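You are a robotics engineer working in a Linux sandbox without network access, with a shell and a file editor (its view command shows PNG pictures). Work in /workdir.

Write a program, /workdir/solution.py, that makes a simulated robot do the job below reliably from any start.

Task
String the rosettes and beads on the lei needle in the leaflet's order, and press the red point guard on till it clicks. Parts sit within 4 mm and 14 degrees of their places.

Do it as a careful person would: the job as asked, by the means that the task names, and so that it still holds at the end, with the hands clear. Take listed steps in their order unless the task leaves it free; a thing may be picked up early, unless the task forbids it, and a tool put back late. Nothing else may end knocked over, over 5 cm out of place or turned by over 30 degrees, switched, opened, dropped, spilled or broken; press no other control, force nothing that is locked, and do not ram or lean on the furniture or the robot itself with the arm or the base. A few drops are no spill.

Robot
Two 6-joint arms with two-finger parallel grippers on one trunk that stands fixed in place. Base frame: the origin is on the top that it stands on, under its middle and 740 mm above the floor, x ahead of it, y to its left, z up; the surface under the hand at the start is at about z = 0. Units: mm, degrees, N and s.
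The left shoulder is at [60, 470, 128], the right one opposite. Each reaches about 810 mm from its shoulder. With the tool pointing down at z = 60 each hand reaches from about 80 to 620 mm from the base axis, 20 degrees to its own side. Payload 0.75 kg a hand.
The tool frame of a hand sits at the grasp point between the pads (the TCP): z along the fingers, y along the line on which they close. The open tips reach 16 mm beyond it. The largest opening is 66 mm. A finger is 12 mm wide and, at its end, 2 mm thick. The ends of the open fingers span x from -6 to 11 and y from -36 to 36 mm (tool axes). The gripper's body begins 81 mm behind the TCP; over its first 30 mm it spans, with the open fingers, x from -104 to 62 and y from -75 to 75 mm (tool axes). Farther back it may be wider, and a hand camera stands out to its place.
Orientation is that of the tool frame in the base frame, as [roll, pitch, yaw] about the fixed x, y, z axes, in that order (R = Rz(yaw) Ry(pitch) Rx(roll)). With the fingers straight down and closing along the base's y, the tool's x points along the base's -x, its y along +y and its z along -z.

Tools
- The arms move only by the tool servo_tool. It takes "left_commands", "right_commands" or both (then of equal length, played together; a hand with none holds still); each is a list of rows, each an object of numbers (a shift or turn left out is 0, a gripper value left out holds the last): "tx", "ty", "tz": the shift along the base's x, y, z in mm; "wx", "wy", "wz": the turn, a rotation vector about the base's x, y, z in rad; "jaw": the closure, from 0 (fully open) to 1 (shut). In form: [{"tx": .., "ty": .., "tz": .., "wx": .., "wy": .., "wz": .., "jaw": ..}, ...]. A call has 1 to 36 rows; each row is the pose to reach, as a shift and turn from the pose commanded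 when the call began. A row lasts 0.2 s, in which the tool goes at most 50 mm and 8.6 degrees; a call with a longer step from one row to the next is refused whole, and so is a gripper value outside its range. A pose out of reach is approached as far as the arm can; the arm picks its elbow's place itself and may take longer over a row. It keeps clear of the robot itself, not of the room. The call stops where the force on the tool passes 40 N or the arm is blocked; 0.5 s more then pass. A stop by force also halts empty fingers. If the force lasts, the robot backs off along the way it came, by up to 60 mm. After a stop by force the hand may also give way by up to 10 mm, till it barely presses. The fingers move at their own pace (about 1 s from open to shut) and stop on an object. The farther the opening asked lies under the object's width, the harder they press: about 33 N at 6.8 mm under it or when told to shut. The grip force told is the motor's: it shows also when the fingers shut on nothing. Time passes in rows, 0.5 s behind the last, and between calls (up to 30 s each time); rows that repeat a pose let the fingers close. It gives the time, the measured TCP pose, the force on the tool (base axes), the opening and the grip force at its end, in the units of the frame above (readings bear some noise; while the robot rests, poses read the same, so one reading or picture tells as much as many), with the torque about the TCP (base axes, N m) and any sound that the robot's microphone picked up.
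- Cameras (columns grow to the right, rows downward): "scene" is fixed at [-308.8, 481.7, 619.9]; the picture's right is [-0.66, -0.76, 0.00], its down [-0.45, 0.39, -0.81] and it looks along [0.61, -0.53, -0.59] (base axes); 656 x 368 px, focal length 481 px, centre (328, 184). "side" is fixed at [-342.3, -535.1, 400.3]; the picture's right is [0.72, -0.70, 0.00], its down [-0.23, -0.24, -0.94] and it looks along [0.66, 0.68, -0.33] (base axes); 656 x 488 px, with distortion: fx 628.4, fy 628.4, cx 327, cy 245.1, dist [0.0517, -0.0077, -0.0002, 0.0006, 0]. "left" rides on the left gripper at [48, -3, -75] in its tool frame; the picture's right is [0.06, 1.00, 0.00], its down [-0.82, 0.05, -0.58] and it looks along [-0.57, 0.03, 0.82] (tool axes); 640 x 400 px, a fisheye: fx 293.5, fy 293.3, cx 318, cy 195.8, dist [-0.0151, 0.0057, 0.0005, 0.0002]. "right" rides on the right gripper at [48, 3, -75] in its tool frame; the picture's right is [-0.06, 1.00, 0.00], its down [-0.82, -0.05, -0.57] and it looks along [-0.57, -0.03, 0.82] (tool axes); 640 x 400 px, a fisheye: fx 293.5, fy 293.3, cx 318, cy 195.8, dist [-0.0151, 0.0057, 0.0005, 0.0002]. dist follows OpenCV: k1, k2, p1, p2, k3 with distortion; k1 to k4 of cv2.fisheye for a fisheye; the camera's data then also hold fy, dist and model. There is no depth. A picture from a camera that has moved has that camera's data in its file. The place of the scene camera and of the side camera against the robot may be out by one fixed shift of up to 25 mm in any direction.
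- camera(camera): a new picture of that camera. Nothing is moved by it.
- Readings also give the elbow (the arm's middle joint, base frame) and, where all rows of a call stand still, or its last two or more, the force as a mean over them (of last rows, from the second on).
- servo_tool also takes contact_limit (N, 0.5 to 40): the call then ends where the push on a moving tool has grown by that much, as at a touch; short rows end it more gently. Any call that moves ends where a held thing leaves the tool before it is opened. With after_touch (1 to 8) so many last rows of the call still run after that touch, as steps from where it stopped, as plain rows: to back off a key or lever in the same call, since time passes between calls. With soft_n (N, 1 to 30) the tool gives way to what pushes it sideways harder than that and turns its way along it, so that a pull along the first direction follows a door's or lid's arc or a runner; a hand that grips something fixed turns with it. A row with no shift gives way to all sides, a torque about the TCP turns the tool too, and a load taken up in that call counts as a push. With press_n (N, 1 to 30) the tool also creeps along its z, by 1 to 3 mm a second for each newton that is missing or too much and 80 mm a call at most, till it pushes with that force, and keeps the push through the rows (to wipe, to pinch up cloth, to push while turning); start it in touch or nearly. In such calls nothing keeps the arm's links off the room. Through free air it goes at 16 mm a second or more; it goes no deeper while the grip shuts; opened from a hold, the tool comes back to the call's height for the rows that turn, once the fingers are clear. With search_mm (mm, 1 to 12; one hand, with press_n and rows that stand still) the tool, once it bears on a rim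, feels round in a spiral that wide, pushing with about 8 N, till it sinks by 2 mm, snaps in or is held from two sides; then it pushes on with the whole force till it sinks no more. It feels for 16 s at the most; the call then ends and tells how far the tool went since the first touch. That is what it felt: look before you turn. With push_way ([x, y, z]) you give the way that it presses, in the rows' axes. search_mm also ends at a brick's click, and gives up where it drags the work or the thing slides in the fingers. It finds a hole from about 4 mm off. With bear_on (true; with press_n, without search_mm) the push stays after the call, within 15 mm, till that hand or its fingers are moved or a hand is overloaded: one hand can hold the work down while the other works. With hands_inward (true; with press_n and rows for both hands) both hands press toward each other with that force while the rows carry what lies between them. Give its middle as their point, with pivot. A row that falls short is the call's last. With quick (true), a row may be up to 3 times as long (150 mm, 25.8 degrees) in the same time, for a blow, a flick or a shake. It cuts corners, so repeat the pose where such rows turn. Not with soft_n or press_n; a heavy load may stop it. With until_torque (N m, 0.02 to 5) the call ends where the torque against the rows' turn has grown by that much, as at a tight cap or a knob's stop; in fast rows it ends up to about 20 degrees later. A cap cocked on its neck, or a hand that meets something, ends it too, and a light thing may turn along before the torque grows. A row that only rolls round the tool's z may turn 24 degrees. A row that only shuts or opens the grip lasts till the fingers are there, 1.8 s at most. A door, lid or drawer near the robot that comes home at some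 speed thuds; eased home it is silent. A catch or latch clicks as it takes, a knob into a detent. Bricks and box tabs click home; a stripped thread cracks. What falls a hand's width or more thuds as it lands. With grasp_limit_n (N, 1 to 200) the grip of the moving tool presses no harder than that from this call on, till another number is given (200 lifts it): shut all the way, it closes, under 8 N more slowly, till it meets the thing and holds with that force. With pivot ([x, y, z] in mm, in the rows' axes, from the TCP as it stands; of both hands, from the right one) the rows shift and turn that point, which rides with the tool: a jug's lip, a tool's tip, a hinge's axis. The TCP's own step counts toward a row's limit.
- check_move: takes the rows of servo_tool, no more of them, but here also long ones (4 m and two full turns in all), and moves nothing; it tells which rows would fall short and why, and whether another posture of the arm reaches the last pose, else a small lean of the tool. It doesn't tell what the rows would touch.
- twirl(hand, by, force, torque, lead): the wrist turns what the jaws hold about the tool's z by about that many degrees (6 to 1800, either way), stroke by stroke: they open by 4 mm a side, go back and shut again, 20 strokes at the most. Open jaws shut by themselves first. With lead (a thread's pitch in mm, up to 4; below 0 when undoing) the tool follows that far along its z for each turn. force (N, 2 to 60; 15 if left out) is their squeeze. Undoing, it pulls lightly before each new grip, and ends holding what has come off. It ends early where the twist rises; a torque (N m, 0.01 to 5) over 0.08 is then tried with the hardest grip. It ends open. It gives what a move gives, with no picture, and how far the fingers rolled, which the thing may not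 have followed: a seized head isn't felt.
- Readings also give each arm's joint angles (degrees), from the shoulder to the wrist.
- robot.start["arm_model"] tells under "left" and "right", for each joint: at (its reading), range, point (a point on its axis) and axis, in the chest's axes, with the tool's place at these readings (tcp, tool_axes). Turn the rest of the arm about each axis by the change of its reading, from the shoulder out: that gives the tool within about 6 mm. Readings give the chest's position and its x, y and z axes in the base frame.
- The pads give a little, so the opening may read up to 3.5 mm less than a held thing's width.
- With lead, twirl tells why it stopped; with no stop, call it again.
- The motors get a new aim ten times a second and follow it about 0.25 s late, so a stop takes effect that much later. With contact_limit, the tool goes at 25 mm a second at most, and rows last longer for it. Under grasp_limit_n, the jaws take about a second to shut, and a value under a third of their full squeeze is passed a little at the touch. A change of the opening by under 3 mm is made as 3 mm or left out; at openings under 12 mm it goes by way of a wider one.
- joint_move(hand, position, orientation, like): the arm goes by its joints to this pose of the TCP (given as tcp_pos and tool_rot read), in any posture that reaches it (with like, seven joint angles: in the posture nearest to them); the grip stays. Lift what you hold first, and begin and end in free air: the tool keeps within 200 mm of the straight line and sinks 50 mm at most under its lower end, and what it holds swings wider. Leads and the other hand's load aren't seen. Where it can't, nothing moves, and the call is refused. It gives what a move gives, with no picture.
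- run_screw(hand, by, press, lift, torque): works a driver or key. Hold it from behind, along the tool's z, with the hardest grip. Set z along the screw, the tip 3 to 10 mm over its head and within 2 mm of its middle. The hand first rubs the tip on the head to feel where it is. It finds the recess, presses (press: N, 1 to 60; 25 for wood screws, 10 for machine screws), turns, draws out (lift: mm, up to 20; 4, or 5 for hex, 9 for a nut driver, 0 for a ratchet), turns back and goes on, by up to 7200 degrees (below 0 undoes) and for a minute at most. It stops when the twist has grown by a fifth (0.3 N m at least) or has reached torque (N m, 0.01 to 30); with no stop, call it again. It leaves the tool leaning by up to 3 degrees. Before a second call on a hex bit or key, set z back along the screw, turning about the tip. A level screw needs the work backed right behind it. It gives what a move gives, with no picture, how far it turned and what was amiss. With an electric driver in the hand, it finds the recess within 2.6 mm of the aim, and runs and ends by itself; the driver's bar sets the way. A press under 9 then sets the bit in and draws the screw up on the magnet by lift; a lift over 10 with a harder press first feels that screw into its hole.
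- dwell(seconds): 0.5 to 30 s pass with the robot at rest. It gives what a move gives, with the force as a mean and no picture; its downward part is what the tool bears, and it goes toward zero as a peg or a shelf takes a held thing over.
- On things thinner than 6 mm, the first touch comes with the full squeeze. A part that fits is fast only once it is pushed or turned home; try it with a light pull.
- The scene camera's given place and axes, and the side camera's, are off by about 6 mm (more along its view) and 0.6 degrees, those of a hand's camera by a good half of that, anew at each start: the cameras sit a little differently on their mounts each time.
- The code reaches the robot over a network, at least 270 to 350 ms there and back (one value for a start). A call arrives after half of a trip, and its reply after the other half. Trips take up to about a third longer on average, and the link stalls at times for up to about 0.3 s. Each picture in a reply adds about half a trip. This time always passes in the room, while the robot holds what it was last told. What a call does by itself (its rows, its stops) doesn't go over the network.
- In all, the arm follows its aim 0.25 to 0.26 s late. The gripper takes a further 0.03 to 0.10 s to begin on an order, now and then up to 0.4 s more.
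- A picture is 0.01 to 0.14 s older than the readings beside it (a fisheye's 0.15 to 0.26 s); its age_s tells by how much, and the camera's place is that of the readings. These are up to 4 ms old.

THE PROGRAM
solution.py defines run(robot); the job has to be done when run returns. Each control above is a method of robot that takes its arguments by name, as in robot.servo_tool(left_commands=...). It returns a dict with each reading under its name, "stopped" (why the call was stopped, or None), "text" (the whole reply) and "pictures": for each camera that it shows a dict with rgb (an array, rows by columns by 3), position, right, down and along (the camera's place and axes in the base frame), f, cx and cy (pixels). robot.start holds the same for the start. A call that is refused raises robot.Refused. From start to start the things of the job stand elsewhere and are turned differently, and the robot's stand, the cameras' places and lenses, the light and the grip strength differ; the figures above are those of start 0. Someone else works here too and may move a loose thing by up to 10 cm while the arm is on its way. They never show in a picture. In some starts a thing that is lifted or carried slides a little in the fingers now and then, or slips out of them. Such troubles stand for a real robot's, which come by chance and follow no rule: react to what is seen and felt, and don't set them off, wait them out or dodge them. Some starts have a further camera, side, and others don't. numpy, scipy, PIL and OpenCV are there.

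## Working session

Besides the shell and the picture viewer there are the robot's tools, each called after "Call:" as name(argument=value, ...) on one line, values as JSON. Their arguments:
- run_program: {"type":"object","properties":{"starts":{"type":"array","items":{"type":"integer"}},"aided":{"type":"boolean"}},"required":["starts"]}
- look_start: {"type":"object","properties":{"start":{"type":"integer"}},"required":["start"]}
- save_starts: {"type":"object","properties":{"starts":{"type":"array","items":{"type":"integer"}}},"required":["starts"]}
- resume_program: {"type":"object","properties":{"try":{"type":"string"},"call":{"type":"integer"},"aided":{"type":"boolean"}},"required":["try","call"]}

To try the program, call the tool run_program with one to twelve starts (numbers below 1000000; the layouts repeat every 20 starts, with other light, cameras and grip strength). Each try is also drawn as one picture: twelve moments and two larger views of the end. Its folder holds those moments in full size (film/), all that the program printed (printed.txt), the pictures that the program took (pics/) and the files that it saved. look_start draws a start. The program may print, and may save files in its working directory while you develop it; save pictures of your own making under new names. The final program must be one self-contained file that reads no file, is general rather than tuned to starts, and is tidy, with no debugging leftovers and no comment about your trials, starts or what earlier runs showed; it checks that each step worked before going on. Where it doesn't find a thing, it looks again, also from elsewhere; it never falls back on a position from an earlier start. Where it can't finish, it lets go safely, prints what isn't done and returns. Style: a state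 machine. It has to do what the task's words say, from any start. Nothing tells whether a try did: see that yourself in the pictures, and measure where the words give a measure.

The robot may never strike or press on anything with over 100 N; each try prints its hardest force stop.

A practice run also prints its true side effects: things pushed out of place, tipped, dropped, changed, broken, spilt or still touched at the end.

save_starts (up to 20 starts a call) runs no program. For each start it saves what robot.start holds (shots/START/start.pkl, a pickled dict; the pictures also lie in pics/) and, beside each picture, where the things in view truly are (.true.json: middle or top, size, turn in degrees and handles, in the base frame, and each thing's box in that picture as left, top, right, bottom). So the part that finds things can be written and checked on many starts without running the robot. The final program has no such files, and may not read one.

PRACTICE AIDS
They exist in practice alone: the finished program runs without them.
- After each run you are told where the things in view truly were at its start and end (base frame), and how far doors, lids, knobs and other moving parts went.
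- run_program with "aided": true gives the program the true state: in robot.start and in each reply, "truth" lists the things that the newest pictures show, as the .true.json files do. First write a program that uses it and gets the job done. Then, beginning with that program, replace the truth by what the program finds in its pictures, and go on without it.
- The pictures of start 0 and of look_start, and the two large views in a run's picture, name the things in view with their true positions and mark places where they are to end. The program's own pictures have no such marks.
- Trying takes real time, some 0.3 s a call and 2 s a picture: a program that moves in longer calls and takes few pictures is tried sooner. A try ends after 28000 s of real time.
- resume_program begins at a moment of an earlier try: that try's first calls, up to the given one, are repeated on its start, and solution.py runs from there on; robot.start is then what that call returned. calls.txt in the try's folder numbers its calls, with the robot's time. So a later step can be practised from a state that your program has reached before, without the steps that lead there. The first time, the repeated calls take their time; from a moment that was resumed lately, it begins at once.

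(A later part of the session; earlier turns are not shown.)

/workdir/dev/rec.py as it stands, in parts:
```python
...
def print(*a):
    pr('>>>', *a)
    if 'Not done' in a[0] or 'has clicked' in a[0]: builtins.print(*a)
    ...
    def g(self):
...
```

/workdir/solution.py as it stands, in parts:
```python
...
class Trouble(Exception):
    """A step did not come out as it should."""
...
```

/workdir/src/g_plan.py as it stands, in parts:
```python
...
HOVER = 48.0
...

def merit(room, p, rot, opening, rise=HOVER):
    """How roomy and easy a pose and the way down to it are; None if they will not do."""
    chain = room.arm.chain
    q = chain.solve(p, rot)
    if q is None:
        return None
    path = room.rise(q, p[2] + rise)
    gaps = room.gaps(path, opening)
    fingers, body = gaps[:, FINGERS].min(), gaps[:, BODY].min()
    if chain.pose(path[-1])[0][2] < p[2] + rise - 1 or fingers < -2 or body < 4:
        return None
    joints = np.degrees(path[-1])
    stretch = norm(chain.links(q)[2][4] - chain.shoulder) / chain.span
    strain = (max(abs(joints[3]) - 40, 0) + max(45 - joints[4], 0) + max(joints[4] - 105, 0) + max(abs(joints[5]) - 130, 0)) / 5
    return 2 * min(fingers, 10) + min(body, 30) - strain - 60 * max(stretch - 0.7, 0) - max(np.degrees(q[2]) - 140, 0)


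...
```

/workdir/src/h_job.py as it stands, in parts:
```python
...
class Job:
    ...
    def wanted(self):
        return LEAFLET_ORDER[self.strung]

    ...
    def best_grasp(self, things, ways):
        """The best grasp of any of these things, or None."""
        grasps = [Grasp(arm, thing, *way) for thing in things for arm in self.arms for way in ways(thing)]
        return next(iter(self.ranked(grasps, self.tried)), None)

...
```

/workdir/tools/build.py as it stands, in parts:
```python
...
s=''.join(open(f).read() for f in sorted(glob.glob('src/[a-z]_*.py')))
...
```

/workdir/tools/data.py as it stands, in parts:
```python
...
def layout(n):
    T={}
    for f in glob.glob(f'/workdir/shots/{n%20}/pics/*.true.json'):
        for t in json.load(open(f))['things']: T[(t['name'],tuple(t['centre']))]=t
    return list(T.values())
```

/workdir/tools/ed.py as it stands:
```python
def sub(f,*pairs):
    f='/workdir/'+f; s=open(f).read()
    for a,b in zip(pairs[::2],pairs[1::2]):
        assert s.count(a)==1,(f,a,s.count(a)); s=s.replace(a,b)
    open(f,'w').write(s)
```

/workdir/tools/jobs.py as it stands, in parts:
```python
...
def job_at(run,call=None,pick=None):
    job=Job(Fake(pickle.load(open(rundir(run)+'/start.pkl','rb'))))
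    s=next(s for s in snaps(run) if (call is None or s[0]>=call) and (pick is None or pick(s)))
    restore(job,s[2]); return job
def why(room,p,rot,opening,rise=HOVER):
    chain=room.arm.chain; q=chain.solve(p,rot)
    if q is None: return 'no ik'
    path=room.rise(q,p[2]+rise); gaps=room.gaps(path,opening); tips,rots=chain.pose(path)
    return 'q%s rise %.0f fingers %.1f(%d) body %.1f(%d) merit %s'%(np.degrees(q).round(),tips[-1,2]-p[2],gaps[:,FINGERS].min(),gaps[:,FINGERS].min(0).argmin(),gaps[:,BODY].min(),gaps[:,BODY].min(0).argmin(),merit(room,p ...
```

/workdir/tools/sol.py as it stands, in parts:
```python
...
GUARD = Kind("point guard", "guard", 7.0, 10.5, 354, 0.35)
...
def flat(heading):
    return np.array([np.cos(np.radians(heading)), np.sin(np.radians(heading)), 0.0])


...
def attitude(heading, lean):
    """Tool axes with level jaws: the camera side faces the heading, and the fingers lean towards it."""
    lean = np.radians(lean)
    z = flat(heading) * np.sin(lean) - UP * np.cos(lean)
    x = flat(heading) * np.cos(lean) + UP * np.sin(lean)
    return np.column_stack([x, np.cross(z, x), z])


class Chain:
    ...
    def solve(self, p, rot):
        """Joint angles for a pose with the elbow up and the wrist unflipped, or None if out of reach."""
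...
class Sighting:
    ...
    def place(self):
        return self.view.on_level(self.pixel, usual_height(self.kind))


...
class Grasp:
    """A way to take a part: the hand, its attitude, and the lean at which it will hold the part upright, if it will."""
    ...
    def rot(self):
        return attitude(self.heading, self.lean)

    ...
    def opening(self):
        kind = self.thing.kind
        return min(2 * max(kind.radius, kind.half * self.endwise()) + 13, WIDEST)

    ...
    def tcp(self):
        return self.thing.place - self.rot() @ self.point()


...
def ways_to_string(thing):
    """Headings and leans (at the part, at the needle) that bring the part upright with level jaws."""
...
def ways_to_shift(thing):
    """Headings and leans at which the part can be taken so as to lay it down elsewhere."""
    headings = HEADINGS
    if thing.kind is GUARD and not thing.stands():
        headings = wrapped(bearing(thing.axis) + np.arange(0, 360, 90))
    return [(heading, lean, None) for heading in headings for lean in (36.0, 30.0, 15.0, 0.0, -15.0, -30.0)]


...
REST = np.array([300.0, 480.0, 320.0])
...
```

```bash
cd /workdir && cat src/h_job.py
```

```text
# ----------------------------------------------------------------------------- the job

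OVERVIEW = [(290, 120, 310, -175, -25, 66), (350, 130, 310, -100, 25, 66), (250, 60, 300, -95, 35, 40),
            (130, 90, 300, -110, 25, 66), (170, 200, 300, -150, 30, 50), (280, 270, 300, -80, 35, 20),
            (240, 380, 300, 180, 15, 66), (300, 310, 310, 115, 10, 66)]  # left hand's x, y, z, heading, lean, opening
REST = np.array([300.0, 480.0, 320.0])
UNSEEN_EASEL = np.array([(-1, 0, 0, -480.0), (0, 0, 1, LEAFLET_TOP)])
UNSEEN_STAND = (300, 0, 300, NEEDLE_TIP + 18)
RETRY_SHIFTS = np.vstack([np.zeros((2, 2)), 1.5 * circle(6)[[0, 3, 1, 4, 2, 5]], 3.0 * circle(10)])
GRIPS = {"bead": 25.0, "guard": 20.0, "rosette": 16.0}
MOST_PUSH = 30.0
MOST_SETBACKS, MOST_GRASPS = 12, 15


class Job:
    """The state machine: each state does one step, checks it, and returns the state that follows."""

    def __init__(self, robot):
        self.arms = [Arm(robot, hand) for hand in HANDS]
        self.arm = None
        self.easel, self.board, self.pins, self.stand = UNSEEN_EASEL, None, [], None
        self.stations, self.loose, self.overview = {}, [], []
        self.grasp = self.held = None
        self.strung, self.setbacks, self.attempts, self.tried = 0, 0, 0, []

    def run(self):
        state = self.survey
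        while state:
            try:
                state = state()
            except Trouble as trouble:
                print(f"Setback: {trouble}.")
                self.setbacks += 1
                state = self.recover if self.setbacks <= MOST_SETBACKS else self.give_up

    # ---- states

    def survey(self):
        """Look the table over with both hands, calibrate the arms by what they see, and find the things."""
        self.stand, self.loose = None, []
        for arm in self.arms:
            self.rest(arm)
        for arm in self.arms:
            self.overview += self.look_over(arm)
            arm.white = neutral([view.rgb for view in self.overview if view.arm is arm])
        found = [s for view in self.overview for s in sightings(view)]
        corners = [(view, *corner) for view in self.overview for corner in seen_corners(view)]
        groups = [group for group in grouped(found, 40) if len(group) >= 3]
        if len(groups) < 6:
            raise Trouble("too few things are in sight")
        adjust(self.arms, groups, corners)
        easel = find_easel(self.overview)
        if easel is None:
            raise Trouble("the leaflet is not in sight")
        self.easel = easel
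        groups = self.confirmed(found)
        adjust(self.arms, groups, corners)
        things = [Thing(group[0].kind, located(group)) for group in groups]
        self.stand = next((replace(thing, axis=UP) for thing in things if thing.kind is STAND), None)
        if self.stand is None:
            raise Trouble("the needle stand is not in sight")
        self.loose = [thing for thing in things if thing.kind is not STAND]
        self.board, self.pins = lay_board(self.stand.place[:2], [t.place[:2] for t in self.loose if t.kind.form == "rosette"])
        return self.sight_needle

    def sight_needle(self):
        """Find, while the needle is still bare, where its point lies for each arm."""
        for arm in self.arms[::-1]:
            if arm not in self.stations:
                self.stations[arm] = self.set_up_station(arm)
        self.setbacks = 0
        return self.choose

    def choose(self):
        """Decide which part comes next, and how to take it."""
        if self.strung == len(LEAFLET_ORDER):
            return self.press
        things = [thing for thing in self.loose if thing.kind is self.wanted()]
        if not things:
            return self.search
        if len(self.tried) > MOST_GRASPS:
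            self.tried = []
            raise Trouble(f"no grasp of the {self.wanted().name} has led anywhere")
        self.grasp = self.best_grasp(things, ways_to_string) or self.best_grasp(things, ways_to_shift)
        if self.grasp is None:
            self.loose, self.tried = [thing for thing in self.loose if thing not in things], []
            raise Trouble(f"no hand can get at the {self.wanted().name}")
        return self.inspect

    def search(self):
        """Look for the wanted part all over the table."""
        found = []
        for arm in sorted(self.arms, key=lambda arm: arm is not self.arm):
            for view in self.look_over(arm):
                found += sightings(view, KINDS[:-1])
                self.take_note(found)
                if any(thing.kind is self.wanted() for thing in self.loose):
                    return self.choose
        self.take_note([s for s in found if s.kind is self.wanted()], 1)
        if any(thing.kind is self.wanted() for thing in self.loose):
            return self.choose
        raise Trouble(f"the {self.wanted().name} is not in sight")

    def inspect(self):
        """Measure the part from two sides, and suit the grasp to it."""
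        grasp, thing = self.grasp, self.grasp.thing
        self.tried.append(grasp)
        views = self.look_round(grasp.arm, grasp.tcp(), grasp.heading, grasp.lean, WIDEST)
        found = [s for view in views for s in sightings(view, KINDS[:-1])]
        guesses = [s.place() for s in found[::-1] if s.kind is thing.kind and norm(s.place() - thing.place) < 20]
        seen = None
        for place in [thing.place] + guesses:
            seen = seen or measure(views, Thing(thing.kind, place))
        if seen is None:
            self.loose.remove(thing)
            self.take_note(found)
            raise Trouble(f"the {thing.kind.name} is no longer where it was")
        thing.place, thing.axis = seen.place, seen.axis
        self.take_note(found)
        options = [Grasp(grasp.arm, thing, *way) for way in (ways_to_string if grasp.upright else ways_to_shift)(thing)]
        for option in self.ranked([option for option in options if option.near(grasp, 25)], self.tried[:-1]):
            if grasp.arm.may_come_down(option.tcp(), option.rot()):
                self.grasp = self.tried[-1] = option
                return self.take
        return self.choose

    def take(self):
        """Go down round the part, grip it and lift it."""
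        grasp, arm, thing = self.grasp, self.grasp.arm, self.grasp.thing
        self.go(arm, grasp.tcp() + 34 * UP, grasp.rot(), grasp.opening())
        seen = measure([arm.look()], thing, 0.5, 1.0)
        if seen is None or norm(seen.place - thing.place) > 4:
            raise Trouble(f"the {thing.kind.name} has moved")
        short = arm.lower(grasp.point(), seen.place, seen.place[2] + 8, 1.2)
        if short > 2.5:
            raise Trouble(f"the fingers met something beside the {thing.kind.name}")
        arm.grip(GRIPS[thing.kind.form])
        sizes = 2 * thing.kind.radius, 28 if thing.kind.form == "rosette" else 2 * thing.kind.half
        if not min(sizes) - 3 < arm.width < max(sizes) + 2:
            raise Trouble(f"the {thing.kind.name} is not properly between the fingers")
        p, rot = arm.pose()
        self.held = Thing(thing.kind, (seen.place - p) @ rot * [1, 0, 1], seen.axis @ rot)
        self.loose.remove(thing)
        arm.lift(25, 8 * (thing.kind.form == "rosette"))
        return self.carry if grasp.upright else self.lay_down

    def lay_down(self):
        """Lay the part down on a free spot, turned so that it can be taken for the needle."""
        self.set_down(lambda thing: self.best_grasp([thing], ways_to_string))
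        self.attempts = 0
        return self.choose

    def carry(self):
        """Bring the part beside the needle, and see whether the stand is still in its place."""
        self.watch_stand(self.grasp.arm)
        return self.thread

    def thread(self):
        """Lower the part over the needle's point; if it is held up there, lift it and try a little aside."""
        arm, kind, station = self.grasp.arm, self.held.kind, self.stations[self.grasp.arm]
        tip, depth = station.tips[self.grasp.upright], 9.0 if kind is GUARD else kind.half + 8
        for _ in range(3):
            aside = np.r_[RETRY_SHIFTS[self.attempts % len(RETRY_SHIFTS)], 0]
            self.attempts += 1
            if not any(self.reach(arm, *self.held_over(tip + hover * UP), None) for hover in (HOVER, 38, 30)):
                self.attempts = len(RETRY_SHIFTS)
                raise Trouble(f"the {kind.name} cannot be held upright over the needle")
            self.check_hold()
            if angle_between(arm.pose()[1][2], self.held_over(tip)[1][2]) > 12:
                continue
            entry = self.held.place - kind.half * self.held_over(tip)[1][2]
            short = arm.lower(entry, tip + aside - depth * UP, tip[2] + 3, 0.6)
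            if short < (4.5 if kind is GUARD else 3) and self.check_hold() < 1.5:
                station.tips[self.grasp.upright] = tip + 0.7 * aside
                return self.release
            arm.lift(depth - short + 25)
        raise Trouble(f"the {kind.name} does not go over the needle's point")

    def release(self):
        """Let the part slide down, and see that it sits on the needle."""
        arm, kind = self.grasp.arm, self.held.kind
        self.let_go()
        view = self.watch_stand(arm)
        if self.on_needle(view) is None:
            before = sum(thing.kind is kind for thing in self.loose)
            self.take_note([s for arm in self.arms for view in self.look_over(arm) for s in sightings(view, [kind])])
            if sum(thing.kind is kind for thing in self.loose) > max(before, LEAFLET_ORDER[self.strung + 1:].count(kind)):
                raise Trouble(f"the {kind.name} fell beside the needle")
        return self.tick_off

    def check_needle(self):
        """See whether a part that has slipped above the needle has come down on it."""
        return self.choose if self.on_needle(self.watch_stand(self.grasp.arm)) is None else self.tick_off

    def tick_off(self):
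        """Count the wanted part as strung."""
        print(f"The {self.wanted().name} is on the needle.")
        self.strung, self.setbacks, self.attempts, self.tried = self.strung + 1, 0, 0, []
        return self.choose

    def press(self):
        """Press the guard home with the shut fingers."""
        if any(arm.clicks for arm in self.arms):
            return self.finish
        guard = Thing(GUARD, self.tip() + 2 * UP, UP)
        above, ways = guard.place + (GUARD.half + FINGER_END) * UP, []
        for arm in self.arms:
            room = self.room(arm, arm_aside=True)
            ways += [(worth - 2 * abs(lean), arm, heading, lean) for heading in HEADINGS[::2] for lean in (0, -9, 9, -18, 18)
                     if (worth := merit(room, above + 8 * UP, attitude(heading, lean), 0, 30)) is not None]
        if not ways:
            raise Trouble("no hand can get above the point guard")
        _, arm, heading, lean = sorted(ways, key=lambda way: -way[0])[self.setbacks % len(ways)]
        seen = measure(self.look_round(arm, above - 15 * UP, heading, lean, 0), guard, 3.0, 2.0)
        if seen is None:
            raise Trouble("the point guard does not show on the needle")
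        top, rot = seen.place + GUARD.half * UP, attitude(heading, lean)
        end = np.array([-GUARD.radius * np.sin(np.radians(lean)) / 2, 0, FINGER_END])
        self.go(arm, top - rot @ end + 30 * UP, rot, 0)
        arm.lower(end, top - 14 * UP, top[2] + 3, 0.5, MOST_PUSH)
        arm.lift(25)
        if not arm.clicks:
            raise Trouble("the point guard has not clicked")
        return self.finish

    def finish(self):
        for arm in self.arms:
            self.rest(arm)
        print("The lei is strung and the point guard has clicked on.")

    def recover(self):
        """Get the hand clear after a setback, and go on from what it holds."""
        arm = self.arm
        slipped = self.held is not None and not arm.holds()
        if slipped:
            print(f"The {self.held.kind.name} has slipped out of the fingers.")
            self.held = None
        if arm is not None:
            if self.held is None and arm.shut:
                arm.set_opening(min(1.5 * arm.width + 14, WIDEST))
            if arm.pose()[0][2] < NEEDLE_TIP + HOVER:
                arm.lift(30)
        if self.held is not None:
            return self.carry if self.grasp.upright and self.attempts < len(RETRY_SHIFTS) else self.lay_down
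        if slipped and norm((arm.pose()[0] - self.tip())[:2]) < 40:
            return self.check_needle
        if self.stand is None:
            return self.survey
        return self.choose if len(self.stations) == len(self.arms) else self.sight_needle

    def give_up(self):
        """Put down what the hand holds, clear the hands, and tell what is left undone."""
        steps = [self.recover, lambda: self.held and self.set_down(lambda thing: True)]
        for step in steps + [lambda arm=arm: self.rest(arm) for arm in self.arms]:
            try:
                step()
            except Trouble as trouble:
                print(f"While clearing the hands: {trouble}.")
        left = [kind.name for kind in LEAFLET_ORDER[self.strung:]]
        print("Not done: " + (f"stringing {', '.join(left)}; " if left else "") + "pressing the point guard home.")

    # ---- what is where

    def wanted(self):
        return LEAFLET_ORDER[self.strung]

    def tip(self):
        return np.r_[self.stand.place[:2], NEEDLE_TIP]

    def stack_top(self):
        return COLLAR_TOP + sum(2 * kind.half for kind in LEAFLET_ORDER[:self.strung] if kind is not GUARD)

    def room(self, arm, thing=None, arm_aside=False):
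        """What the arm has to keep clear of; on its way to a thing, that thing and its support do not count."""
        posts, solids = [UNSEEN_STAND], [self.easel]
        if self.stand is not None:
            foot, guarded = self.stand.place[:2], self.strung == len(LEAFLET_ORDER)
            posts = [(*foot, 7 if guarded else 3, NEEDLE_TIP + 13 * guarded), (*foot, BLUE.radius if self.strung else 10, self.stack_top())]
            posts += [other.post() for other in self.loose if other is not thing]
            posts += [pin for pin in self.pins if thing is None or norm(pin[:2] - thing.place[:2]) > 8]
            if thing is None or norm(thing.place[:2] - foot) > STAND.radius:
                posts.append((*foot, STAND.radius, DISC_TOP))
            if thing is not None and outside(self.board[:4], thing.place) > 0:
                solids.append(self.board)
        other = self.arms[1 - self.arms.index(arm)]
        return Room(arm, None if arm_aside else other, posts, solids)

    def confirmed(self, found, least=2):
        """The groups of sightings that show a thing lying about, not one on the leaflet or on the needle."""
        def lies_about(sighting):
            eye, place = sighting.view.eye()[0], sighting.place()
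            ray = np.linspace(place, eye, 60)
            if outside(self.easel, ray).min() == 0:
                return False
            return not self.strung or not np.any((norm(ray[:, :2] - self.stand.place[:2]) < 16) & (ray[:, 2] < self.stack_top()) & (ray[:, 2] > COLLAR_TOP))

        groups = grouped([s for s in found if lies_about(s)], 14)
        return [group for group in groups if len(group) >= least and outside(self.easel, located(group)) > 0]

    def take_note(self, found, least=2):
        """Add the parts, of the kinds still needed, that at least so many sightings show in new places."""
        for group in self.confirmed([s for s in found if s.kind in LEAFLET_ORDER[self.strung:]], least):
            thing = Thing(group[0].kind, located(group))
            if not any(other.kind is thing.kind and norm(other.place - thing.place) < 16 for other in self.loose):
                self.loose.append(thing)

    def rate(self, grasp):
        """The merit of a grasp, or None if it will not do."""
        station = self.stations[grasp.arm]
        if grasp.upright and (station is None or grasp.upright not in station.tips):
            return None
        worth = merit(self.room(grasp.arm, grasp.thing, arm_aside=True), grasp.tcp(), grasp.rot(), grasp.opening())
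        if worth is None:
            return None
        if grasp.upright and grasp.thing.kind.form == "rosette":
            worth += 10 * ((grasp.heading - station.heading) % 90 == 0) + 4 * (grasp.heading == station.heading)
        return worth + 2 * (grasp.arm is self.arm) - 25 * grasp.endwise() ** 2 - max(grasp.lean - STANDING_LEAN, 0)

    def ranked(self, grasps, tried):
        """The grasps that will do, the best first; those tried before count for less, and none is tried a fifth time."""
        rated = []
        for grasp in grasps:
            here = [other for other in tried if norm(other.thing.place - grasp.thing.place) < 16]
            alike, same = (sum(grasp.near(other, degrees) for other in here) for degrees in (20, 4))
            if alike < 4 and (worth := self.rate(grasp)) is not None:
                rated.append((worth - 3 * len(here) - 12 * alike - 8 * same, grasp))
        return [grasp for _, grasp in sorted(rated, key=lambda pair: -pair[0])]

    def best_grasp(self, things, ways):
        """The best grasp of any of these things, or None."""
        grasps = [Grasp(arm, thing, *way) for thing in things for arm in self.arms for way in ways(thing)]
        return next(iter(self.ranked(grasps, self.tried)), None)

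    # ---- moving and looking

    def reach(self, arm, p, rot, opening):
        """Move the hand to a pose, the other one standing aside; False if there is no clear way."""
        if arm is not self.arm and self.arm is not None:
            self.rest(self.arm)
        self.arm = arm
        q = arm.chain.solve(p, rot)
        load = 0 if self.held is None else self.held.kind.radius - 6
        legs = None if q is None else self.room(arm).route(q, arm.width if opening is None else opening, load)
        if legs is None:
            return False
        try:
            if opening is not None and opening < arm.width - 10 and arm.pose()[0][2] < NEEDLE_TIP:
                arm.set_opening(opening)
            arm.travel(legs, opening, 15.0 if load else 30.0)
        except OutOfReach:
            return False
        return True

    def go(self, arm, p, rot, opening):
        if not self.reach(arm, p, rot, opening):
            raise Trouble(f"the {arm.hand} hand has no clear way to {np.round(p)}")

    def rest(self, arm):
        place = REST * [1, arm.side, 1]
        if norm(arm.pose()[0] - place) > 40:
            self.arm = arm
            self.go(arm, place, attitude(180, 0), None)

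    def look_over(self, arm):
        """Views of the table from above; after setbacks they are taken from other places."""
        shift = min(12 * self.setbacks, 50) * flat(137 * self.setbacks)
        for x, y, z, heading, lean, opening in OVERVIEW:
            if self.reach(arm, [x, y * arm.side, z] + shift, attitude(heading * arm.side, lean), opening):
                yield arm.look()

    def look_round(self, arm, p, heading, lean, opening):
        """Two views, some way apart, from behind a pose."""
        views, rot = [], attitude(heading, lean)
        above = [(0, aside, 0) - height * rot[2] for aside, height in ((20, 45), (-20, 45), (0, 40), (0, 70))]
        for offset in [(12, 32, 63), (12, -32, 63), (24, 0, 72), (-20, 25, 52), (-20, -25, 52), (-6, 0, 56)] + above:
            if self.reach(arm, p - rot @ offset, rot, opening):
                views.append(arm.look())
            if len(views) == 2:
                return views
        raise Trouble(f"the {arm.hand} hand has no room to look round {np.round(p)}")

    def set_up_station(self, arm):
        """Choose the arm's heading at the needle and sight the point from all round; None if it is out of reach."""
        room, options = self.room(arm, arm_aside=True), []
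        for heading in HEADINGS:
            worths = {lean: merit(room, self.tip() + 8 * UP, attitude(heading, lean), 50) for lean in (STANDING_LEAN, LYING_LEAN)}
            for side in (-1, 1) * (worths[STANDING_LEAN] is not None):
                lookout = -60 * flat(heading) + side * 120 * flat(heading + 90) + HOVER * UP
                worth = merit(room, self.tip() + lookout, attitude(heading, STANDING_LEAN), WIDEST, 15)
                leans = [lean for lean in worths if worths[lean] is not None]
                if worth is not None:
                    options.append((worth / 2 + sum(worths[lean] + 100 for lean in leans), heading, lookout, leans))
        if not options:
            return None
        _, heading, lookout, leans = sorted(options, key=lambda option: -option[0])[self.setbacks % len(options)]
        station = Station(heading, lookout, self.stand, {})
        self.go(arm, self.tip() + lookout, attitude(heading, STANDING_LEAN), WIDEST)
        station.stand = seek(arm.look(), self.stand, lattice(105, 15))
        if station.stand is None:
            raise Trouble("the needle stand does not show")
        self.stand = station.stand
        for lean in leans:
            rot, lines = attitude(heading, lean), []
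            over = self.tip() + HOVER * UP - rot @ arm.camera_in_tool()[0] * [1, 1, 0]
            for angle in (225, 135, 45, 315, 180, 270, 90):
                if len(lines) < 4 and self.reach(arm, over + 27 * flat(heading + angle), rot, WIDEST):
                    view = arm.look()
                    stand = measure([view], self.stand, 1.0, 0.1)
                    lines += [line] if stand and (line := needle_line(view, stand)) else []
            if len(lines) >= 3:
                normals, offsets = map(np.array, zip(*lines))
                point = np.linalg.lstsq(normals, offsets, rcond=None)[0]
                if np.abs(normals @ point - offsets).max() < 0.8:
                    station.tips[lean] = np.r_[point, NEEDLE_TIP]
        if len(station.tips) < len(leans) and self.setbacks < 4:
            raise Trouble("the needle's point does not show clearly")
        return station

    def watch_stand(self, arm):
        """Look at the stand from the arm's lookout and follow it if it has moved; gives that view."""
        station = self.stations[arm]
        for _ in range(3):
            self.go(arm, np.r_[station.stand.place[:2], NEEDLE_TIP] + station.lookout, attitude(station.heading, STANDING_LEAN), None)
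            view = arm.look()
            seen = seek(view, station.stand, lattice(105, 15), 0.2)
            if seen is None:
                raise Trouble("the needle stand does not show")
            shift = (seen.place - station.stand.place) * [1, 1, 0]
            if norm(shift) > 1.0:
                station.tips = {lean: tip + shift for lean, tip in station.tips.items()}
                self.stand = station.stand = replace(station.stand, place=station.stand.place + shift)
            if norm(shift) < 10:
                break
        return view

    def on_needle(self, view):
        """The wanted part, if the view shows it on top of the others."""
        kind = self.wanted()
        height = NEEDLE_TIP + 2 if kind is GUARD else self.stack_top() + kind.half
        expected = Thing(kind, np.r_[self.stations[view.arm].tips[STANDING_LEAN][:2], height], UP)
        seen = seek(view, expected, [UP * rise for rise in (-6, -3, 3, 6)], 2.0, 3.0)
        return seen if seen and norm(seen.place - expected.place) < 8 else None

    def held_over(self, place):
        """The pose at which the hand holds its part upright, with its middle at this place."""
        rot = attitude(self.stations[self.grasp.arm].heading, self.grasp.upright)
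        axis = rot @ self.held.axis
        if self.held.kind.form == "bead":
            axis *= np.sign(axis[2])
        if angle_between(axis, UP) > 4:
            rot = swing(axis, UP) @ rot
        return place - rot @ self.held.place, rot

    def check_hold(self):
        """Measure how the part sits between the fingers; gives how far it has shifted there since it was last seen."""
        arm, before = self.grasp.arm, self.held
        view = arm.look()
        p, rot = arm.pose()
        squash = max(1 - (arm.width + 1.4) / (2 * before.kind.radius), 0) * (before.kind.form == "rosette")
        expected = Thing(before.kind, p + rot @ before.place, rot @ before.axis, pinch=np.sqrt(squash) * rot[:, 1])
        seen = seek(view, expected, lattice(9, 7), 0.7, 8.0)
        if not arm.holds() or seen is None:
            raise Trouble(f"the {before.kind.name} does not show between the fingers")
        self.held = Thing(before.kind, (seen.place - p) @ rot, seen.axis @ rot)
        return norm(seen.place - expected.place) + np.radians(angle_between(seen.axis, expected.axis)) * 3

    def let_go(self):
        """Take the weight off the held part, open the fingers and lift them clear."""
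        arm = self.grasp.arm
        arm.nudge(UP * max(arm.lag() - 3, 0) / 2)
        self.held = None
        arm.set_opening(self.grasp.opening())
        arm.lift(30)

    def set_down(self, suits):
        """Put the held part down on the nearest free spot of the board where it suits."""
        grasp, arm, kind = self.grasp, self.grasp.arm, self.held.kind
        height = BOARD_TOP + Thing(kind, None, grasp.rot() @ self.held.axis).height()
        room = self.room(arm)
        spots = [spot for spot in self.stand.place * [1, 1, 0] + height * UP + lattice(320, 19)
                 if (self.board[:4, :3] @ spot - self.board[:4, 3]).max() < -25 and norm(spot - self.stand.place) > 120
                 and (norm(room.posts[:, :2] - spot[:2]) - room.posts[:, 2]).min() > kind.radius + 20]
        for spot in sorted(spots, key=lambda spot: norm(spot - arm.pose()[0]))[:30]:
            for heading in sorted(HEADINGS[::2], key=lambda heading: abs(wrapped(heading - grasp.heading))):
                rot = attitude(heading, grasp.lean)
                p, thing = spot - rot @ self.held.place, Thing(kind, spot, rot @ self.held.axis)
                if (merit(room, p, rot, grasp.opening()) or 0) > 20 and suits(thing) and self.reach(arm, p + HOVER * UP, rot, None):
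                    arm.lower(self.held.place, spot - 1.5 * UP, height + 5, 2.0)
                    self.loose.append(thing)
                    return self.let_go()
        raise Trouble(f"there is no free spot for the {kind.name}")


def run(robot):
    Job(robot).run()
```

```bash
cd /workdir && cat tools/jobs.py tools/replan.py tools/build.py tools/log.sh tools/ed.py dev/rec.py
```

```text
import sys; sys.path.insert(0,'/workdir/tools')
from data import *
src=open('/workdir/dev/rec.py').read(); exec(src[src.index('def restore'):src.index('def dump_start')])
def snaps(run):
    S=[]
    with open(rundir(run)+'/job.pkl','rb') as f:
        while True:
            try: S.append(pickle.load(f))
            except EOFError: break
    return S
def job_at(run,call=None,pick=None):
    job=Job(Fake(pickle.load(open(rundir(run)+'/start.pkl','rb'))))
    s=next(s for s in snaps(run) if (call is None or s[0]>=call) and (pick is None or pick(s)))
    restore(job,s[2]); return job
def why(room,p,rot,opening,rise=HOVER):
    chain=room.arm.chain; q=chain.solve(p,rot)
    if q is None: return 'no ik'
    path=room.rise(q,p[2]+rise); gaps=room.gaps(path,opening); tips,rots=chain.pose(path)
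    return 'q%s rise %.0f fingers %.1f(%d) body %.1f(%d) merit %s'%(np.degrees(q).round(),tips[-1,2]-p[2],gaps[:,FINGERS].min(),gaps[:,FINGERS].min(0).argmin(),gaps[:,BODY].min(),gaps[:,BODY].min(0).argmin(),merit(room,p,rot,opening))
import sys,time; sys.path.insert(0,'/workdir/tools')
from jobs import *
for run in sys.argv[1:]:
    job=job_at(run,pick=lambda s:s[1]=='choose'); out=[]; T=layout(int(run.split('start')[1])); t0=time.time()
    for a in job.arms: a.q=a.chain.solve(REST*[1,a.side,1],attitude(180,0))
    for t in job.loose:
        c=min((x for x in T if t.kind.name in x['name']),key=lambda x:norm(t.place-x['centre'])); t.place[2]=c['centre'][2]
        t.axis=UP if abs(c['tilt']-90)>45 else flat(c['yaw']-90)
    for k,kind in enumerate(LEAFLET_ORDER):
        job.strung=k; things=[t for t in job.loose if t.kind is kind]
        g=job.best_grasp(things,ways_to_string) or job.best_grasp(things,ways_to_shift)
        if g is None: out.append('NONE:%s%s'%(kind.name,[t.place.round() for t in things])); continue
        w=job.rate(g); job.arm=g.arm; job.loose.remove(g.thing)
        if w<25 or not g.upright or g.lean not in (30,-32): out.append('%s %s h%.0f l%.0f u%s w%.0f'%(kind.name[:7],g.arm.hand[0],g.heading,g.lean,g.upright and int(g.upright),w))
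    print(run[-2:],'%.0fs'%(time.time()-t0),' | '.join(out),flush=True)
import sys,glob,os
os.chdir('/workdir')
s=''.join(open(f).read() for f in sorted(glob.glob('src/[a-z]_*.py')))
open('tools/sol.py','w').write(s)
if len(sys.argv)>1 and sys.argv[1]!='final': s+='\n\n'+''.join(open(f'dev/{a}.py').read() for a in sys.argv[1:])
if len(sys.argv)>1: open('solution.py','w').write(s)
#!/bin/bash
# log.sh run from-pattern n
sed -n "/$2/,\$p" runs/$1/out.txt | grep -v "^\[[0-9]*\] \(choose\|recover\)\|watch_stand\|stations\|things" | sed 's/point guard/guard/; s/ bead//; s/ rosette//; s/  */ /g; s/; the commanded pose is now the measured one//; s/lower calls/lower/; s/\[ /[/g; s/ \]/]/g; s/\.\([] ]\)/\1/g' | cut -c1-170 | head -${3:-60}
def sub(f,*pairs):
    f='/workdir/'+f; s=open(f).read()
    for a,b in zip(pairs[::2],pairs[1::2]):
        assert s.count(a)==1,(f,a,s.count(a)); s=s.replace(a,b)
    open(f,'w').write(s)
import pickle, os, sys, time, traceback, builtins
np.set_printoptions(suppress=True, linewidth=220, precision=2)
_OUT = []; NOTE = ['']; CALLS = [0]; JOB = [None]; TRUTH = [None]
def pr(*a, f='out.txt'):
    with open(f, 'a') as fh: builtins.print(*a, file=fh)
def print(*a):
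    pr('>>>', *a)
    if 'Not done' in a[0] or 'has clicked' in a[0]: builtins.print(*a)
NV = [0]
def _look(self):
    CALLS[0] += 1
    rep = self.robot.camera(camera=self.hand); pic = rep['pictures'][self.hand]
    v = View(self, pic); v.truth = TRUTH[0] = rep.get('truth'); v.index = NV[0]; NV[0] += 1
    f = sys._getframe(1); tag = f.f_code.co_name + '<' + f.f_back.f_code.co_name
    r = dict(hand=self.hand, q=self.q.copy(), width=self.width, truth=v.truth, errors=self.errors.copy(), white=self.white, tag=tag, note=NOTE[0], call=CALLS[0])
    r['pic'] = dict(pic); r['pic']['rgb'] = cv2.imencode('.png', np.asarray(pic['rgb']))[1]
    with open('views.pkl', 'ab') as fh: pickle.dump(r, fh)
    return v
Arm.look = _look
_note = Arm.note
def note(self, reply):
    _note(self, reply)
    if reply is self.robot.start: return
    CALLS[0] += 1; self.squeeze = reply[self.hand + '_gripper_force']
    if 'out of reach' in reply['text']: pr('    OOR', [l for l in reply['text'].split('\n') if 'out of reach' in l], np.degrees(self.q).round())
    if reply.get('heard') or reply.get('stopped'): pr('    call', CALLS[0], 'heard', reply.get('heard'), 'stopped', reply.get('stopped'), 'w', self.width, 'F', self.force, 'at', self.pose()[0])
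    if TRACE: TRACE[-1].append(np.r_[self.pose()[0] + self.pose()[1] @ TRACE[0][0] - TRACE[0][1], self.force[2], self.chain.pose(self.q)[0]])
Arm.note = note
TRACE = []
_lower = Arm.lower
def lower(self, point, goal, gate, tolerance, push=None):
    p, R = self.pose(); TRACE[:] = [(point, goal), [np.r_[p + R @ point - goal, self.force[2], 0, 0, 0]]]; c0 = CALLS[0]; out = None; lag0 = self.lag()
    try:
        out = _lower(self, point, goal, gate, tolerance, push); return out
    finally:
        T = np.array(TRACE[1]); TRACE.clear(); g = gate - goal[2]; ent = T[(T[:, 2] < g + 0.3) & (T[:, 2] > g - 6)]
        pr('    lower calls %d-%d short %s start %s lag %.0f>%.0f entry %.2f after %.2f end %s Fz %.1f rot %.1f' % (c0, CALLS[0], out if out is None else round(out, 1), T[0, :3].round(0), lag0, self.lag(), norm(ent[:, :2]).max() if len(ent) else -1,
           norm(T[T[:, 2] < g, :2]).max() if (T[:, 2] < g).any() else -1, T[-1, :3].round(1), T[-1, 3], np.degrees(norm(turn_vector(self.aim[1] @ self.chain.pose(self.q)[1].T)))))
        pr(NOTE[0], c0, self.hand, 'gate', g, '\n', T[:, :4].T.round(1), f='trace.txt')
Arm.lower = lower
_agrees = agrees
def agrees(t, ev):
    measure.info = max(misfit(t, e) for e in ev), [len(e[1]) for e in ev], [e[2] is not None for e in ev], [e[1] for e in ev], [e[2] for e in ev]
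    return _agrees(t, ev)
_measure = measure
def measure(views, thing, *a):
    measure.info = None; m = _measure(views, thing, *a); i = measure.info
    with open('meas.pkl', 'ab') as fh: pickle.dump(([v.index for v in views], thing.kind.name, thing.place, thing.axis, a + (thing.pinch,), sys._getframe(1).f_code.co_name + '<' + sys._getframe(2).f_code.co_name, m and (m.place, m.axis, m.scale), i and i[:3]), fh)
    s = '    %s v%s %s: ' % (sys._getframe(2 if sys._getframe(1).f_code.co_name == 'seek' else 1).f_code.co_name, [v.index for v in views], thing.kind.name)
    if m is None: s += 'NONE %s' % (i and ('%.2f' % i[0], i[1]),)
    else:
        s += 'd%s tilt %.0f fit %.2f n%s m%s s%.2f' % ((m.place - thing.place).round(1), angle_between(m.axis, UP), i[0], i[1], [int(x) for x in i[2]], m.scale)
        T = [t for t in views[-1].truth or [] if thing.kind.name in t['name']]
        if T:
            t = min(T, key=lambda t: norm(np.array(t['centre']) - m.place)); c = np.array(t['centre'], float)
            s += ' | err %s true %s tilt %s' % ((m.place - c)[:2 if thing.kind is STAND else 3].round(1), c, t['tilt'])
    if not (thing.kind is STAND and m and 'set_up' in s): pr(s)
    return m
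def _state(name):
    f = getattr(Job, name)
    def g(self):
        JOB[0] = self; NOTE[0] = (name, self.strung); c = CALLS[0]; gr = self.grasp
        if name in ('choose', 'survey', 'search', 'recover', 'press'):
            with open('job.pkl', 'ab') as fh: pickle.dump((c, name, snapshot(self)), fh)
        if name not in ('take', 'carry', 'release'): pr('[%d] %s %d' % (c, name, self.strung), '%s %s h%.0f l%.0f u%s %s' % (gr.thing.kind.name, gr.arm.hand, gr.heading, gr.lean, gr.upright, gr.thing.place.round()) if name == 'inspect' else '')
        try: return f(self)
        except Trouble: raise
        except Exception: pr(traceback.format_exc()); raise
        finally:
            if name == 'survey': pr('    things', [(t.kind.name[:9], *map(int, t.place)) for t in self.loose], self.stand and self.stand.place)
            if name == 'sight_needle': pr('    stations', [s and (s.heading, s.stand.place, s.tips) for s in self.stations.values()])
            if name == 'take': pr('    width %.1f squeeze %.1f held' % (gr.arm.width, gr.arm.squeeze), self.held and self.held.place, 'wanted', gr.point())
    g.__name__ = name; setattr(Job, name, g)
for _n in 'survey sight_needle choose search inspect take lay_down carry thread release check_needle press finish recover give_up'.split(): _state(_n)
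def snapshot(j):
    T = lambda t: t and (t.kind.name, t.place, t.axis)
    return dict(arms=[(a.errors, a.white, a.aim, a.mount, a.clicks, a.q, a.width, a.shut) for a in j.arms], arm=j.arm and j.arm.hand, easel=j.easel, board=j.board, pins=j.pins, stand=T(j.stand), loose=[T(t) for t in j.loose], strung=j.strung,
                stations={a.hand: s and (s.heading, s.lookout, T(s.stand), dict(s.tips)) for a, s in j.stations.items()})
def restore(j, d):
    K = {k.name: k for k in KINDS}; T = lambda t: t and Thing(K[t[0]], t[1], t[2]); A = {a.hand: a for a in j.arms}
    for a, x in zip(j.arms, d['arms']): a.errors, a.white, a.aim, a.mount, a.clicks, a.q, a.width, a.shut = x
    j.arm = A.get(d['arm']); j.easel, j.board, j.pins, j.stand, j.loose, j.strung = d['easel'], d['board'], d['pins'], T(d['stand']), [T(t) for t in d['loose']], d['strung']
    j.stations = {A[h]: s and Station(s[0], s[1], T(s[2]), s[3]) for h, s in d['stations'].items()}
def dump_start(robot): pickle.dump({k: v for k, v in robot.start.items()}, open('start.pkl', 'wb'))
def run(robot):
    dump_start(robot); t = time.time(); Job(robot).run(); pr('real time %.0f cpu %.0f' % (time.time() - t, time.process_time()))
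```

```bash
cd /workdir && python3 tools/build.py && cat > /tmp/l9.py <<'E'
import sys; sys.path.insert(0,'/workdir/tools')
from jobs import *
job=job_at('025_start29',pick=lambda s:s[1]=='choose' and s[2]['strung']==12)
T=layout(29); g=[x for x in T if 'guard' in x['name']][0]; print(g)
for a in job.arms: a.q=a.chain.solve(REST*[1,a.side,1],attitude(180,0))
t=[t for t in job.loose if t.kind is GUARD][0]; print(t, job.stand.place, job.easel, job.board)
t.place[2]=7; t.axis=flat(g['yaw']-90)
for arm in job.arms:
    room=job.room(arm,t,True)
    for way in ways_to_string(t)+ways_to_shift(t):
        G=Grasp(arm,t,*way); s=why(room,G.tcp(),G.rot(),G.opening())
        if s!='no ik': print(arm.hand,np.round(way[:2]),way[2],s)
E
python3 /tmp/l9.py; tools/log.sh 025_start29 "inspect 12" 40
```

```text
{'name': 'point guard', 'centre': [389.0, -106.0, 7.0], 'size': [14.0, 14.0, 21.0], 'yaw': -40.0, 'tilt': 90, 'foot_top_z': [0.0, 14.0], 'box': [102, 134, 115, 152]}
Thing(kind=Kind(name='point guard', form='guard', radius=7.0, half=10.5, hue=354, strength=0.35), place=array([ 381.64, -106.5 ,    6.85]), axis=None, scale=1.0, pinch=(0.0, 0.0, 0.0)) [204.15  50.94  19.81] [[  -0.86   -0.      0.5  -358.88]
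 [   0.     -1.      0.    190.63]
 [  -0.      1.     -0.    281.73]
 [   0.      0.      1.    270.  ]] [[  -1.      0.01   -0.   -108.04]
 [   1.     -0.01    0.    368.04]
 [  -0.01   -1.     -0.    278.76]
 [   0.01    1.      0.    381.24]
 [   0.      0.      1.      9.  ]]
left [-40.  36.] None q[  65.   48.   61.  -23.   39. -140.] rise 48 fingers -2.4(5) body -6.7(11) merit None
left [-40.  30.] None q[  65.   52.   52.  -16.   49. -148.] rise 48 fingers -2.2(5) body 5.9(11) merit None
left [140. -30.] None q[ 65.  52.  52. -16.  49.  32.] rise 48 fingers -2.2(0) body 5.9(11) merit None
right [-130.   15.] None q[49. 44. 63. -0. 88. -1.] rise 48 fingers -3.8(5) body -20.7(4) merit None
right [-130.    0.] None q[49. 33. 82. -0. 65. -2.] rise 48 fingers -3.2(5) body 5.6(4) merit None
right [-130.  -15.] None q[48. 25. 98.  1. 42. -2.] rise 48 fingers -2.6(5) body 32.3(4) merit None
right [-130.  -30.] None q[ 48.  19. 112.   3.  19.  -4.] rise 48 fingers -2.1(5) body 39.1(6) merit None
right [-40.  36.] None q[ 63.  39.  80. -37.  74. -63.] rise 48 fingers -2.4(5) body 6.8(4) merit None
right [-40.  30.] None q[ 61.  37.  81. -31.  71. -67.] rise 48 fingers -2.2(5) body 20.1(4) merit None
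right [-40.  15.] None q[ 55.  34.  82. -16.  66. -78.] rise 48 fingers -2.7(5) body 49.6(4) merit None
right [-40.   0.] None q[ 49.  33.  82.  -0.  65. -92.] rise 48 fingers -3.4(5) body 29.4(6) merit None
right [-40. -15.] None q[  42.   34.   81.   16.   68. -104.] rise 48 fingers -4.1(5) body 7.6(6) merit None
right [-40. -30.] None q[  36.   38.   79.   30.   73. -115.] rise 48 fingers -4.5(5) body -14.0(6) merit None
right [140.  36.] None q[34. 40. 78. 36. 76. 61.] rise 48 fingers -5.7(9) body -42.4(4) merit None
right [140.  30.] None q[36. 38. 79. 31. 73. 65.] rise 48 fingers -4.5(0) body -43.0(4) merit None
right [140.  15.] None q[42. 34. 81. 16. 68. 76.] rise 48 fingers -4.1(0) body -31.7(4) merit None
right [140.   0.] None q[49. 33. 82.  0. 65. 88.] rise 48 fingers -3.4(0) body -2.5(4) merit None
right [140. -15.] None q[ 55.  34.  82. -16.  66. 102.] rise 48 fingers -2.7(0) body 27.5(4) merit None
right [140. -30.] None q[ 61.  37.  81. -31.  71. 113.] rise 48 fingers -2.2(0) body 39.1(6) merit None
[737] inspect 12 guard right h0 l30 u30.0 [382 -106 7]
 inspect v[136, 137] guard: d[0.6 -0.7 -2.3] tilt 94 fit 0.17 n[60, 60] m[0, 0] s0.97 | err [-6.8 -1.2 -2.4] true [389 -106 7] tilt 90
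[744] inspect 12 guard right h141 l-15 uNone [382 -107 5]
 inspect v[138, 139] guard: d[2.8 -1.7 0.9] tilt 93 fit 0.41 n[60, 60] m[0, 0] s0.98 | err [-3.9 -2.9 -1.5] true [389 -106 7] tilt 90
 take v[140] guard: d[0.8 -0.3 0.3] tilt 93 fit 0.44 n[60] m[0] s0.99 | err [-3.2 -3.3 -1.2] true [389 -106 7] tilt 90
 lower 751-763 short 0.6 start [-5 0 25] lag -9>6 entry 2.08 after 3.40 end [3 1.5 0.6] Fz 7.9 rot 1.7
 width 13.1 squeeze 15.9 held [2.13 0 12.47] wanted [1.34 0 13.49]
[767] lay_down 12 
 lower 768-782 short 0.6 start [0 -3 43] lag -6>8 entry 1.05 after 1.05 end [0.4 0 0.6] Fz 9.4 rot 1.2
[786] inspect 12 guard right h-31 l-36 u58.0 [311 -91 16]
 inspect v[141, 142] guard: d[-3.9 3.1 0.6] tilt 89 fit 0.10 n[60, 60] m[0, 0] s0.96 | err [-7 0.8 0.6] true [314 -89 16] tilt 90
 take v[143] guard: d[-0.6 0.1 -0.1] tilt 89 fit 0.18 n[60] m[0] s0.97 | err [-7.6 0.9 0.5] true [314 -89 16] tilt 90
 lower 793-805 short 0.0 start [-3 -3 36] lag 1>4 entry 0.67 after 0.67 end [-0 -0 -0.3] Fz 0.9 rot 2.0
 width 13.1 squeeze 19.1 held [3.26 0 12.53] wanted [2.7 0 13.62]
[812] thread 12 
 check_hold v[145] guard: d[-0.3 0.1 -1] tilt 4 fit 0.25 n[34] m[0] s0.97 | err [-4.3 -2.5 -1.4] true [204 49 241] tilt 3
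 lower 814-827 short 1.7 start [-6 -1 41] lag -4>8 entry 0.98 after 1.43 end [-0.9 0.9 1.7] Fz 2.9 rot 1.4
 check_hold v[146] guard: d[0 0.6 -0.8] tilt 4 fit 0.38 n[26] m[0] s0.98 | err [-4.7 -1.6 -1.6] true [209 50 201] tilt 2
 on_needle v[147] guard: d[2.2 2.6 -2.2] tilt 1 fit 0.29 n[60] m[0] s0.98 | err [-2.3 -2.3 -2.2] true [210 51 199] tilt 0
>>> The guard is on the needle.
[834] press 13 
 press v[148, 149] guard: d[-2.6 -0.3 2.6] tilt 1 fit 0.20 n[60, 60] m[0, 0] s0.94 | err [-8.4 -0.4 2.6] true [210 51 199] tilt 0
 call 855 heard snap stopped None w 0.0 F [0.5 -1 12.9] at [202.02 51.04 225.88]
 lower 841-855 short 10.8 start [1 -4 34] lag -11>8 entry 0.78 after 0.78 end [0.3 0.1 10.8] Fz 12.9 rot 1.2
[856] finish 13 
>>> The lei is strung and the guard has clicked on.
real time 3529 cpu 46
```

```bash
cd /workdir && cat > /tmp/ed4.py <<'E'
import sys; sys.path.insert(0,'/workdir/tools')
from ed import sub
sub('src/g_plan.py',
'def merit(room, p, rot, opening, rise=HOVER):','def merit(room, p, rot, opening, rise=HOVER, leeway=0.0):',
'''None if they will not do."""
    chain = room''','''None if they will not do, given the fingers' leeway."""
    chain = room''',
'fingers < -2 or body < 4','fingers < -2 - leeway or body < 4')
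sub('src/h_job.py',
'''        self.grasp = self.best_grasp(things, ways_to_string) or self.best_grasp(things, ways_to_shift)
        if self.grasp is None:
            self.loose, self.tried = [thing for thing in self.loose if thing not in things], []
            raise Trouble(f"no hand can get at the {self.wanted().name}")
        return self.inspect
''','''        for leeway in (0.0, 4.0):
            self.leeway = leeway
            self.grasp = self.best_grasp(things, ways_to_string) or self.best_grasp(things, ways_to_shift)
            if self.grasp is not None:
                return self.inspect
        self.loose, self.tried = [thing for thing in self.loose if thing not in things], []
        raise Trouble(f"no hand can get at the {self.wanted().name}")
''',
'''        worth = merit(self.room(grasp.arm, grasp.thing, arm_aside=True), grasp.tcp(), grasp.rot(), grasp.opening())
''','''        room = self.room(grasp.arm, grasp.thing, arm_aside=True)
        worth = merit(room, grasp.tcp(), grasp.rot(), grasp.opening(), leeway=self.leeway)
''',
'''        self.grasp = self.held = None
''','''        self.grasp, self.held, self.leeway = None, None, 0.0
''')
E
python3 /tmp/ed4.py && python3 tools/build.py rec && grep -c "" solution.py && tail -3 solution.py
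```

```text
1675
def dump_start(robot): pickle.dump({k: v for k, v in robot.start.items()}, open('start.pkl', 'wb'))
def run(robot):
    dump_start(robot); t = time.time(); Job(robot).run(); pr('real time %.0f cpu %.0f' % (time.time() - t, time.process_time()))
```

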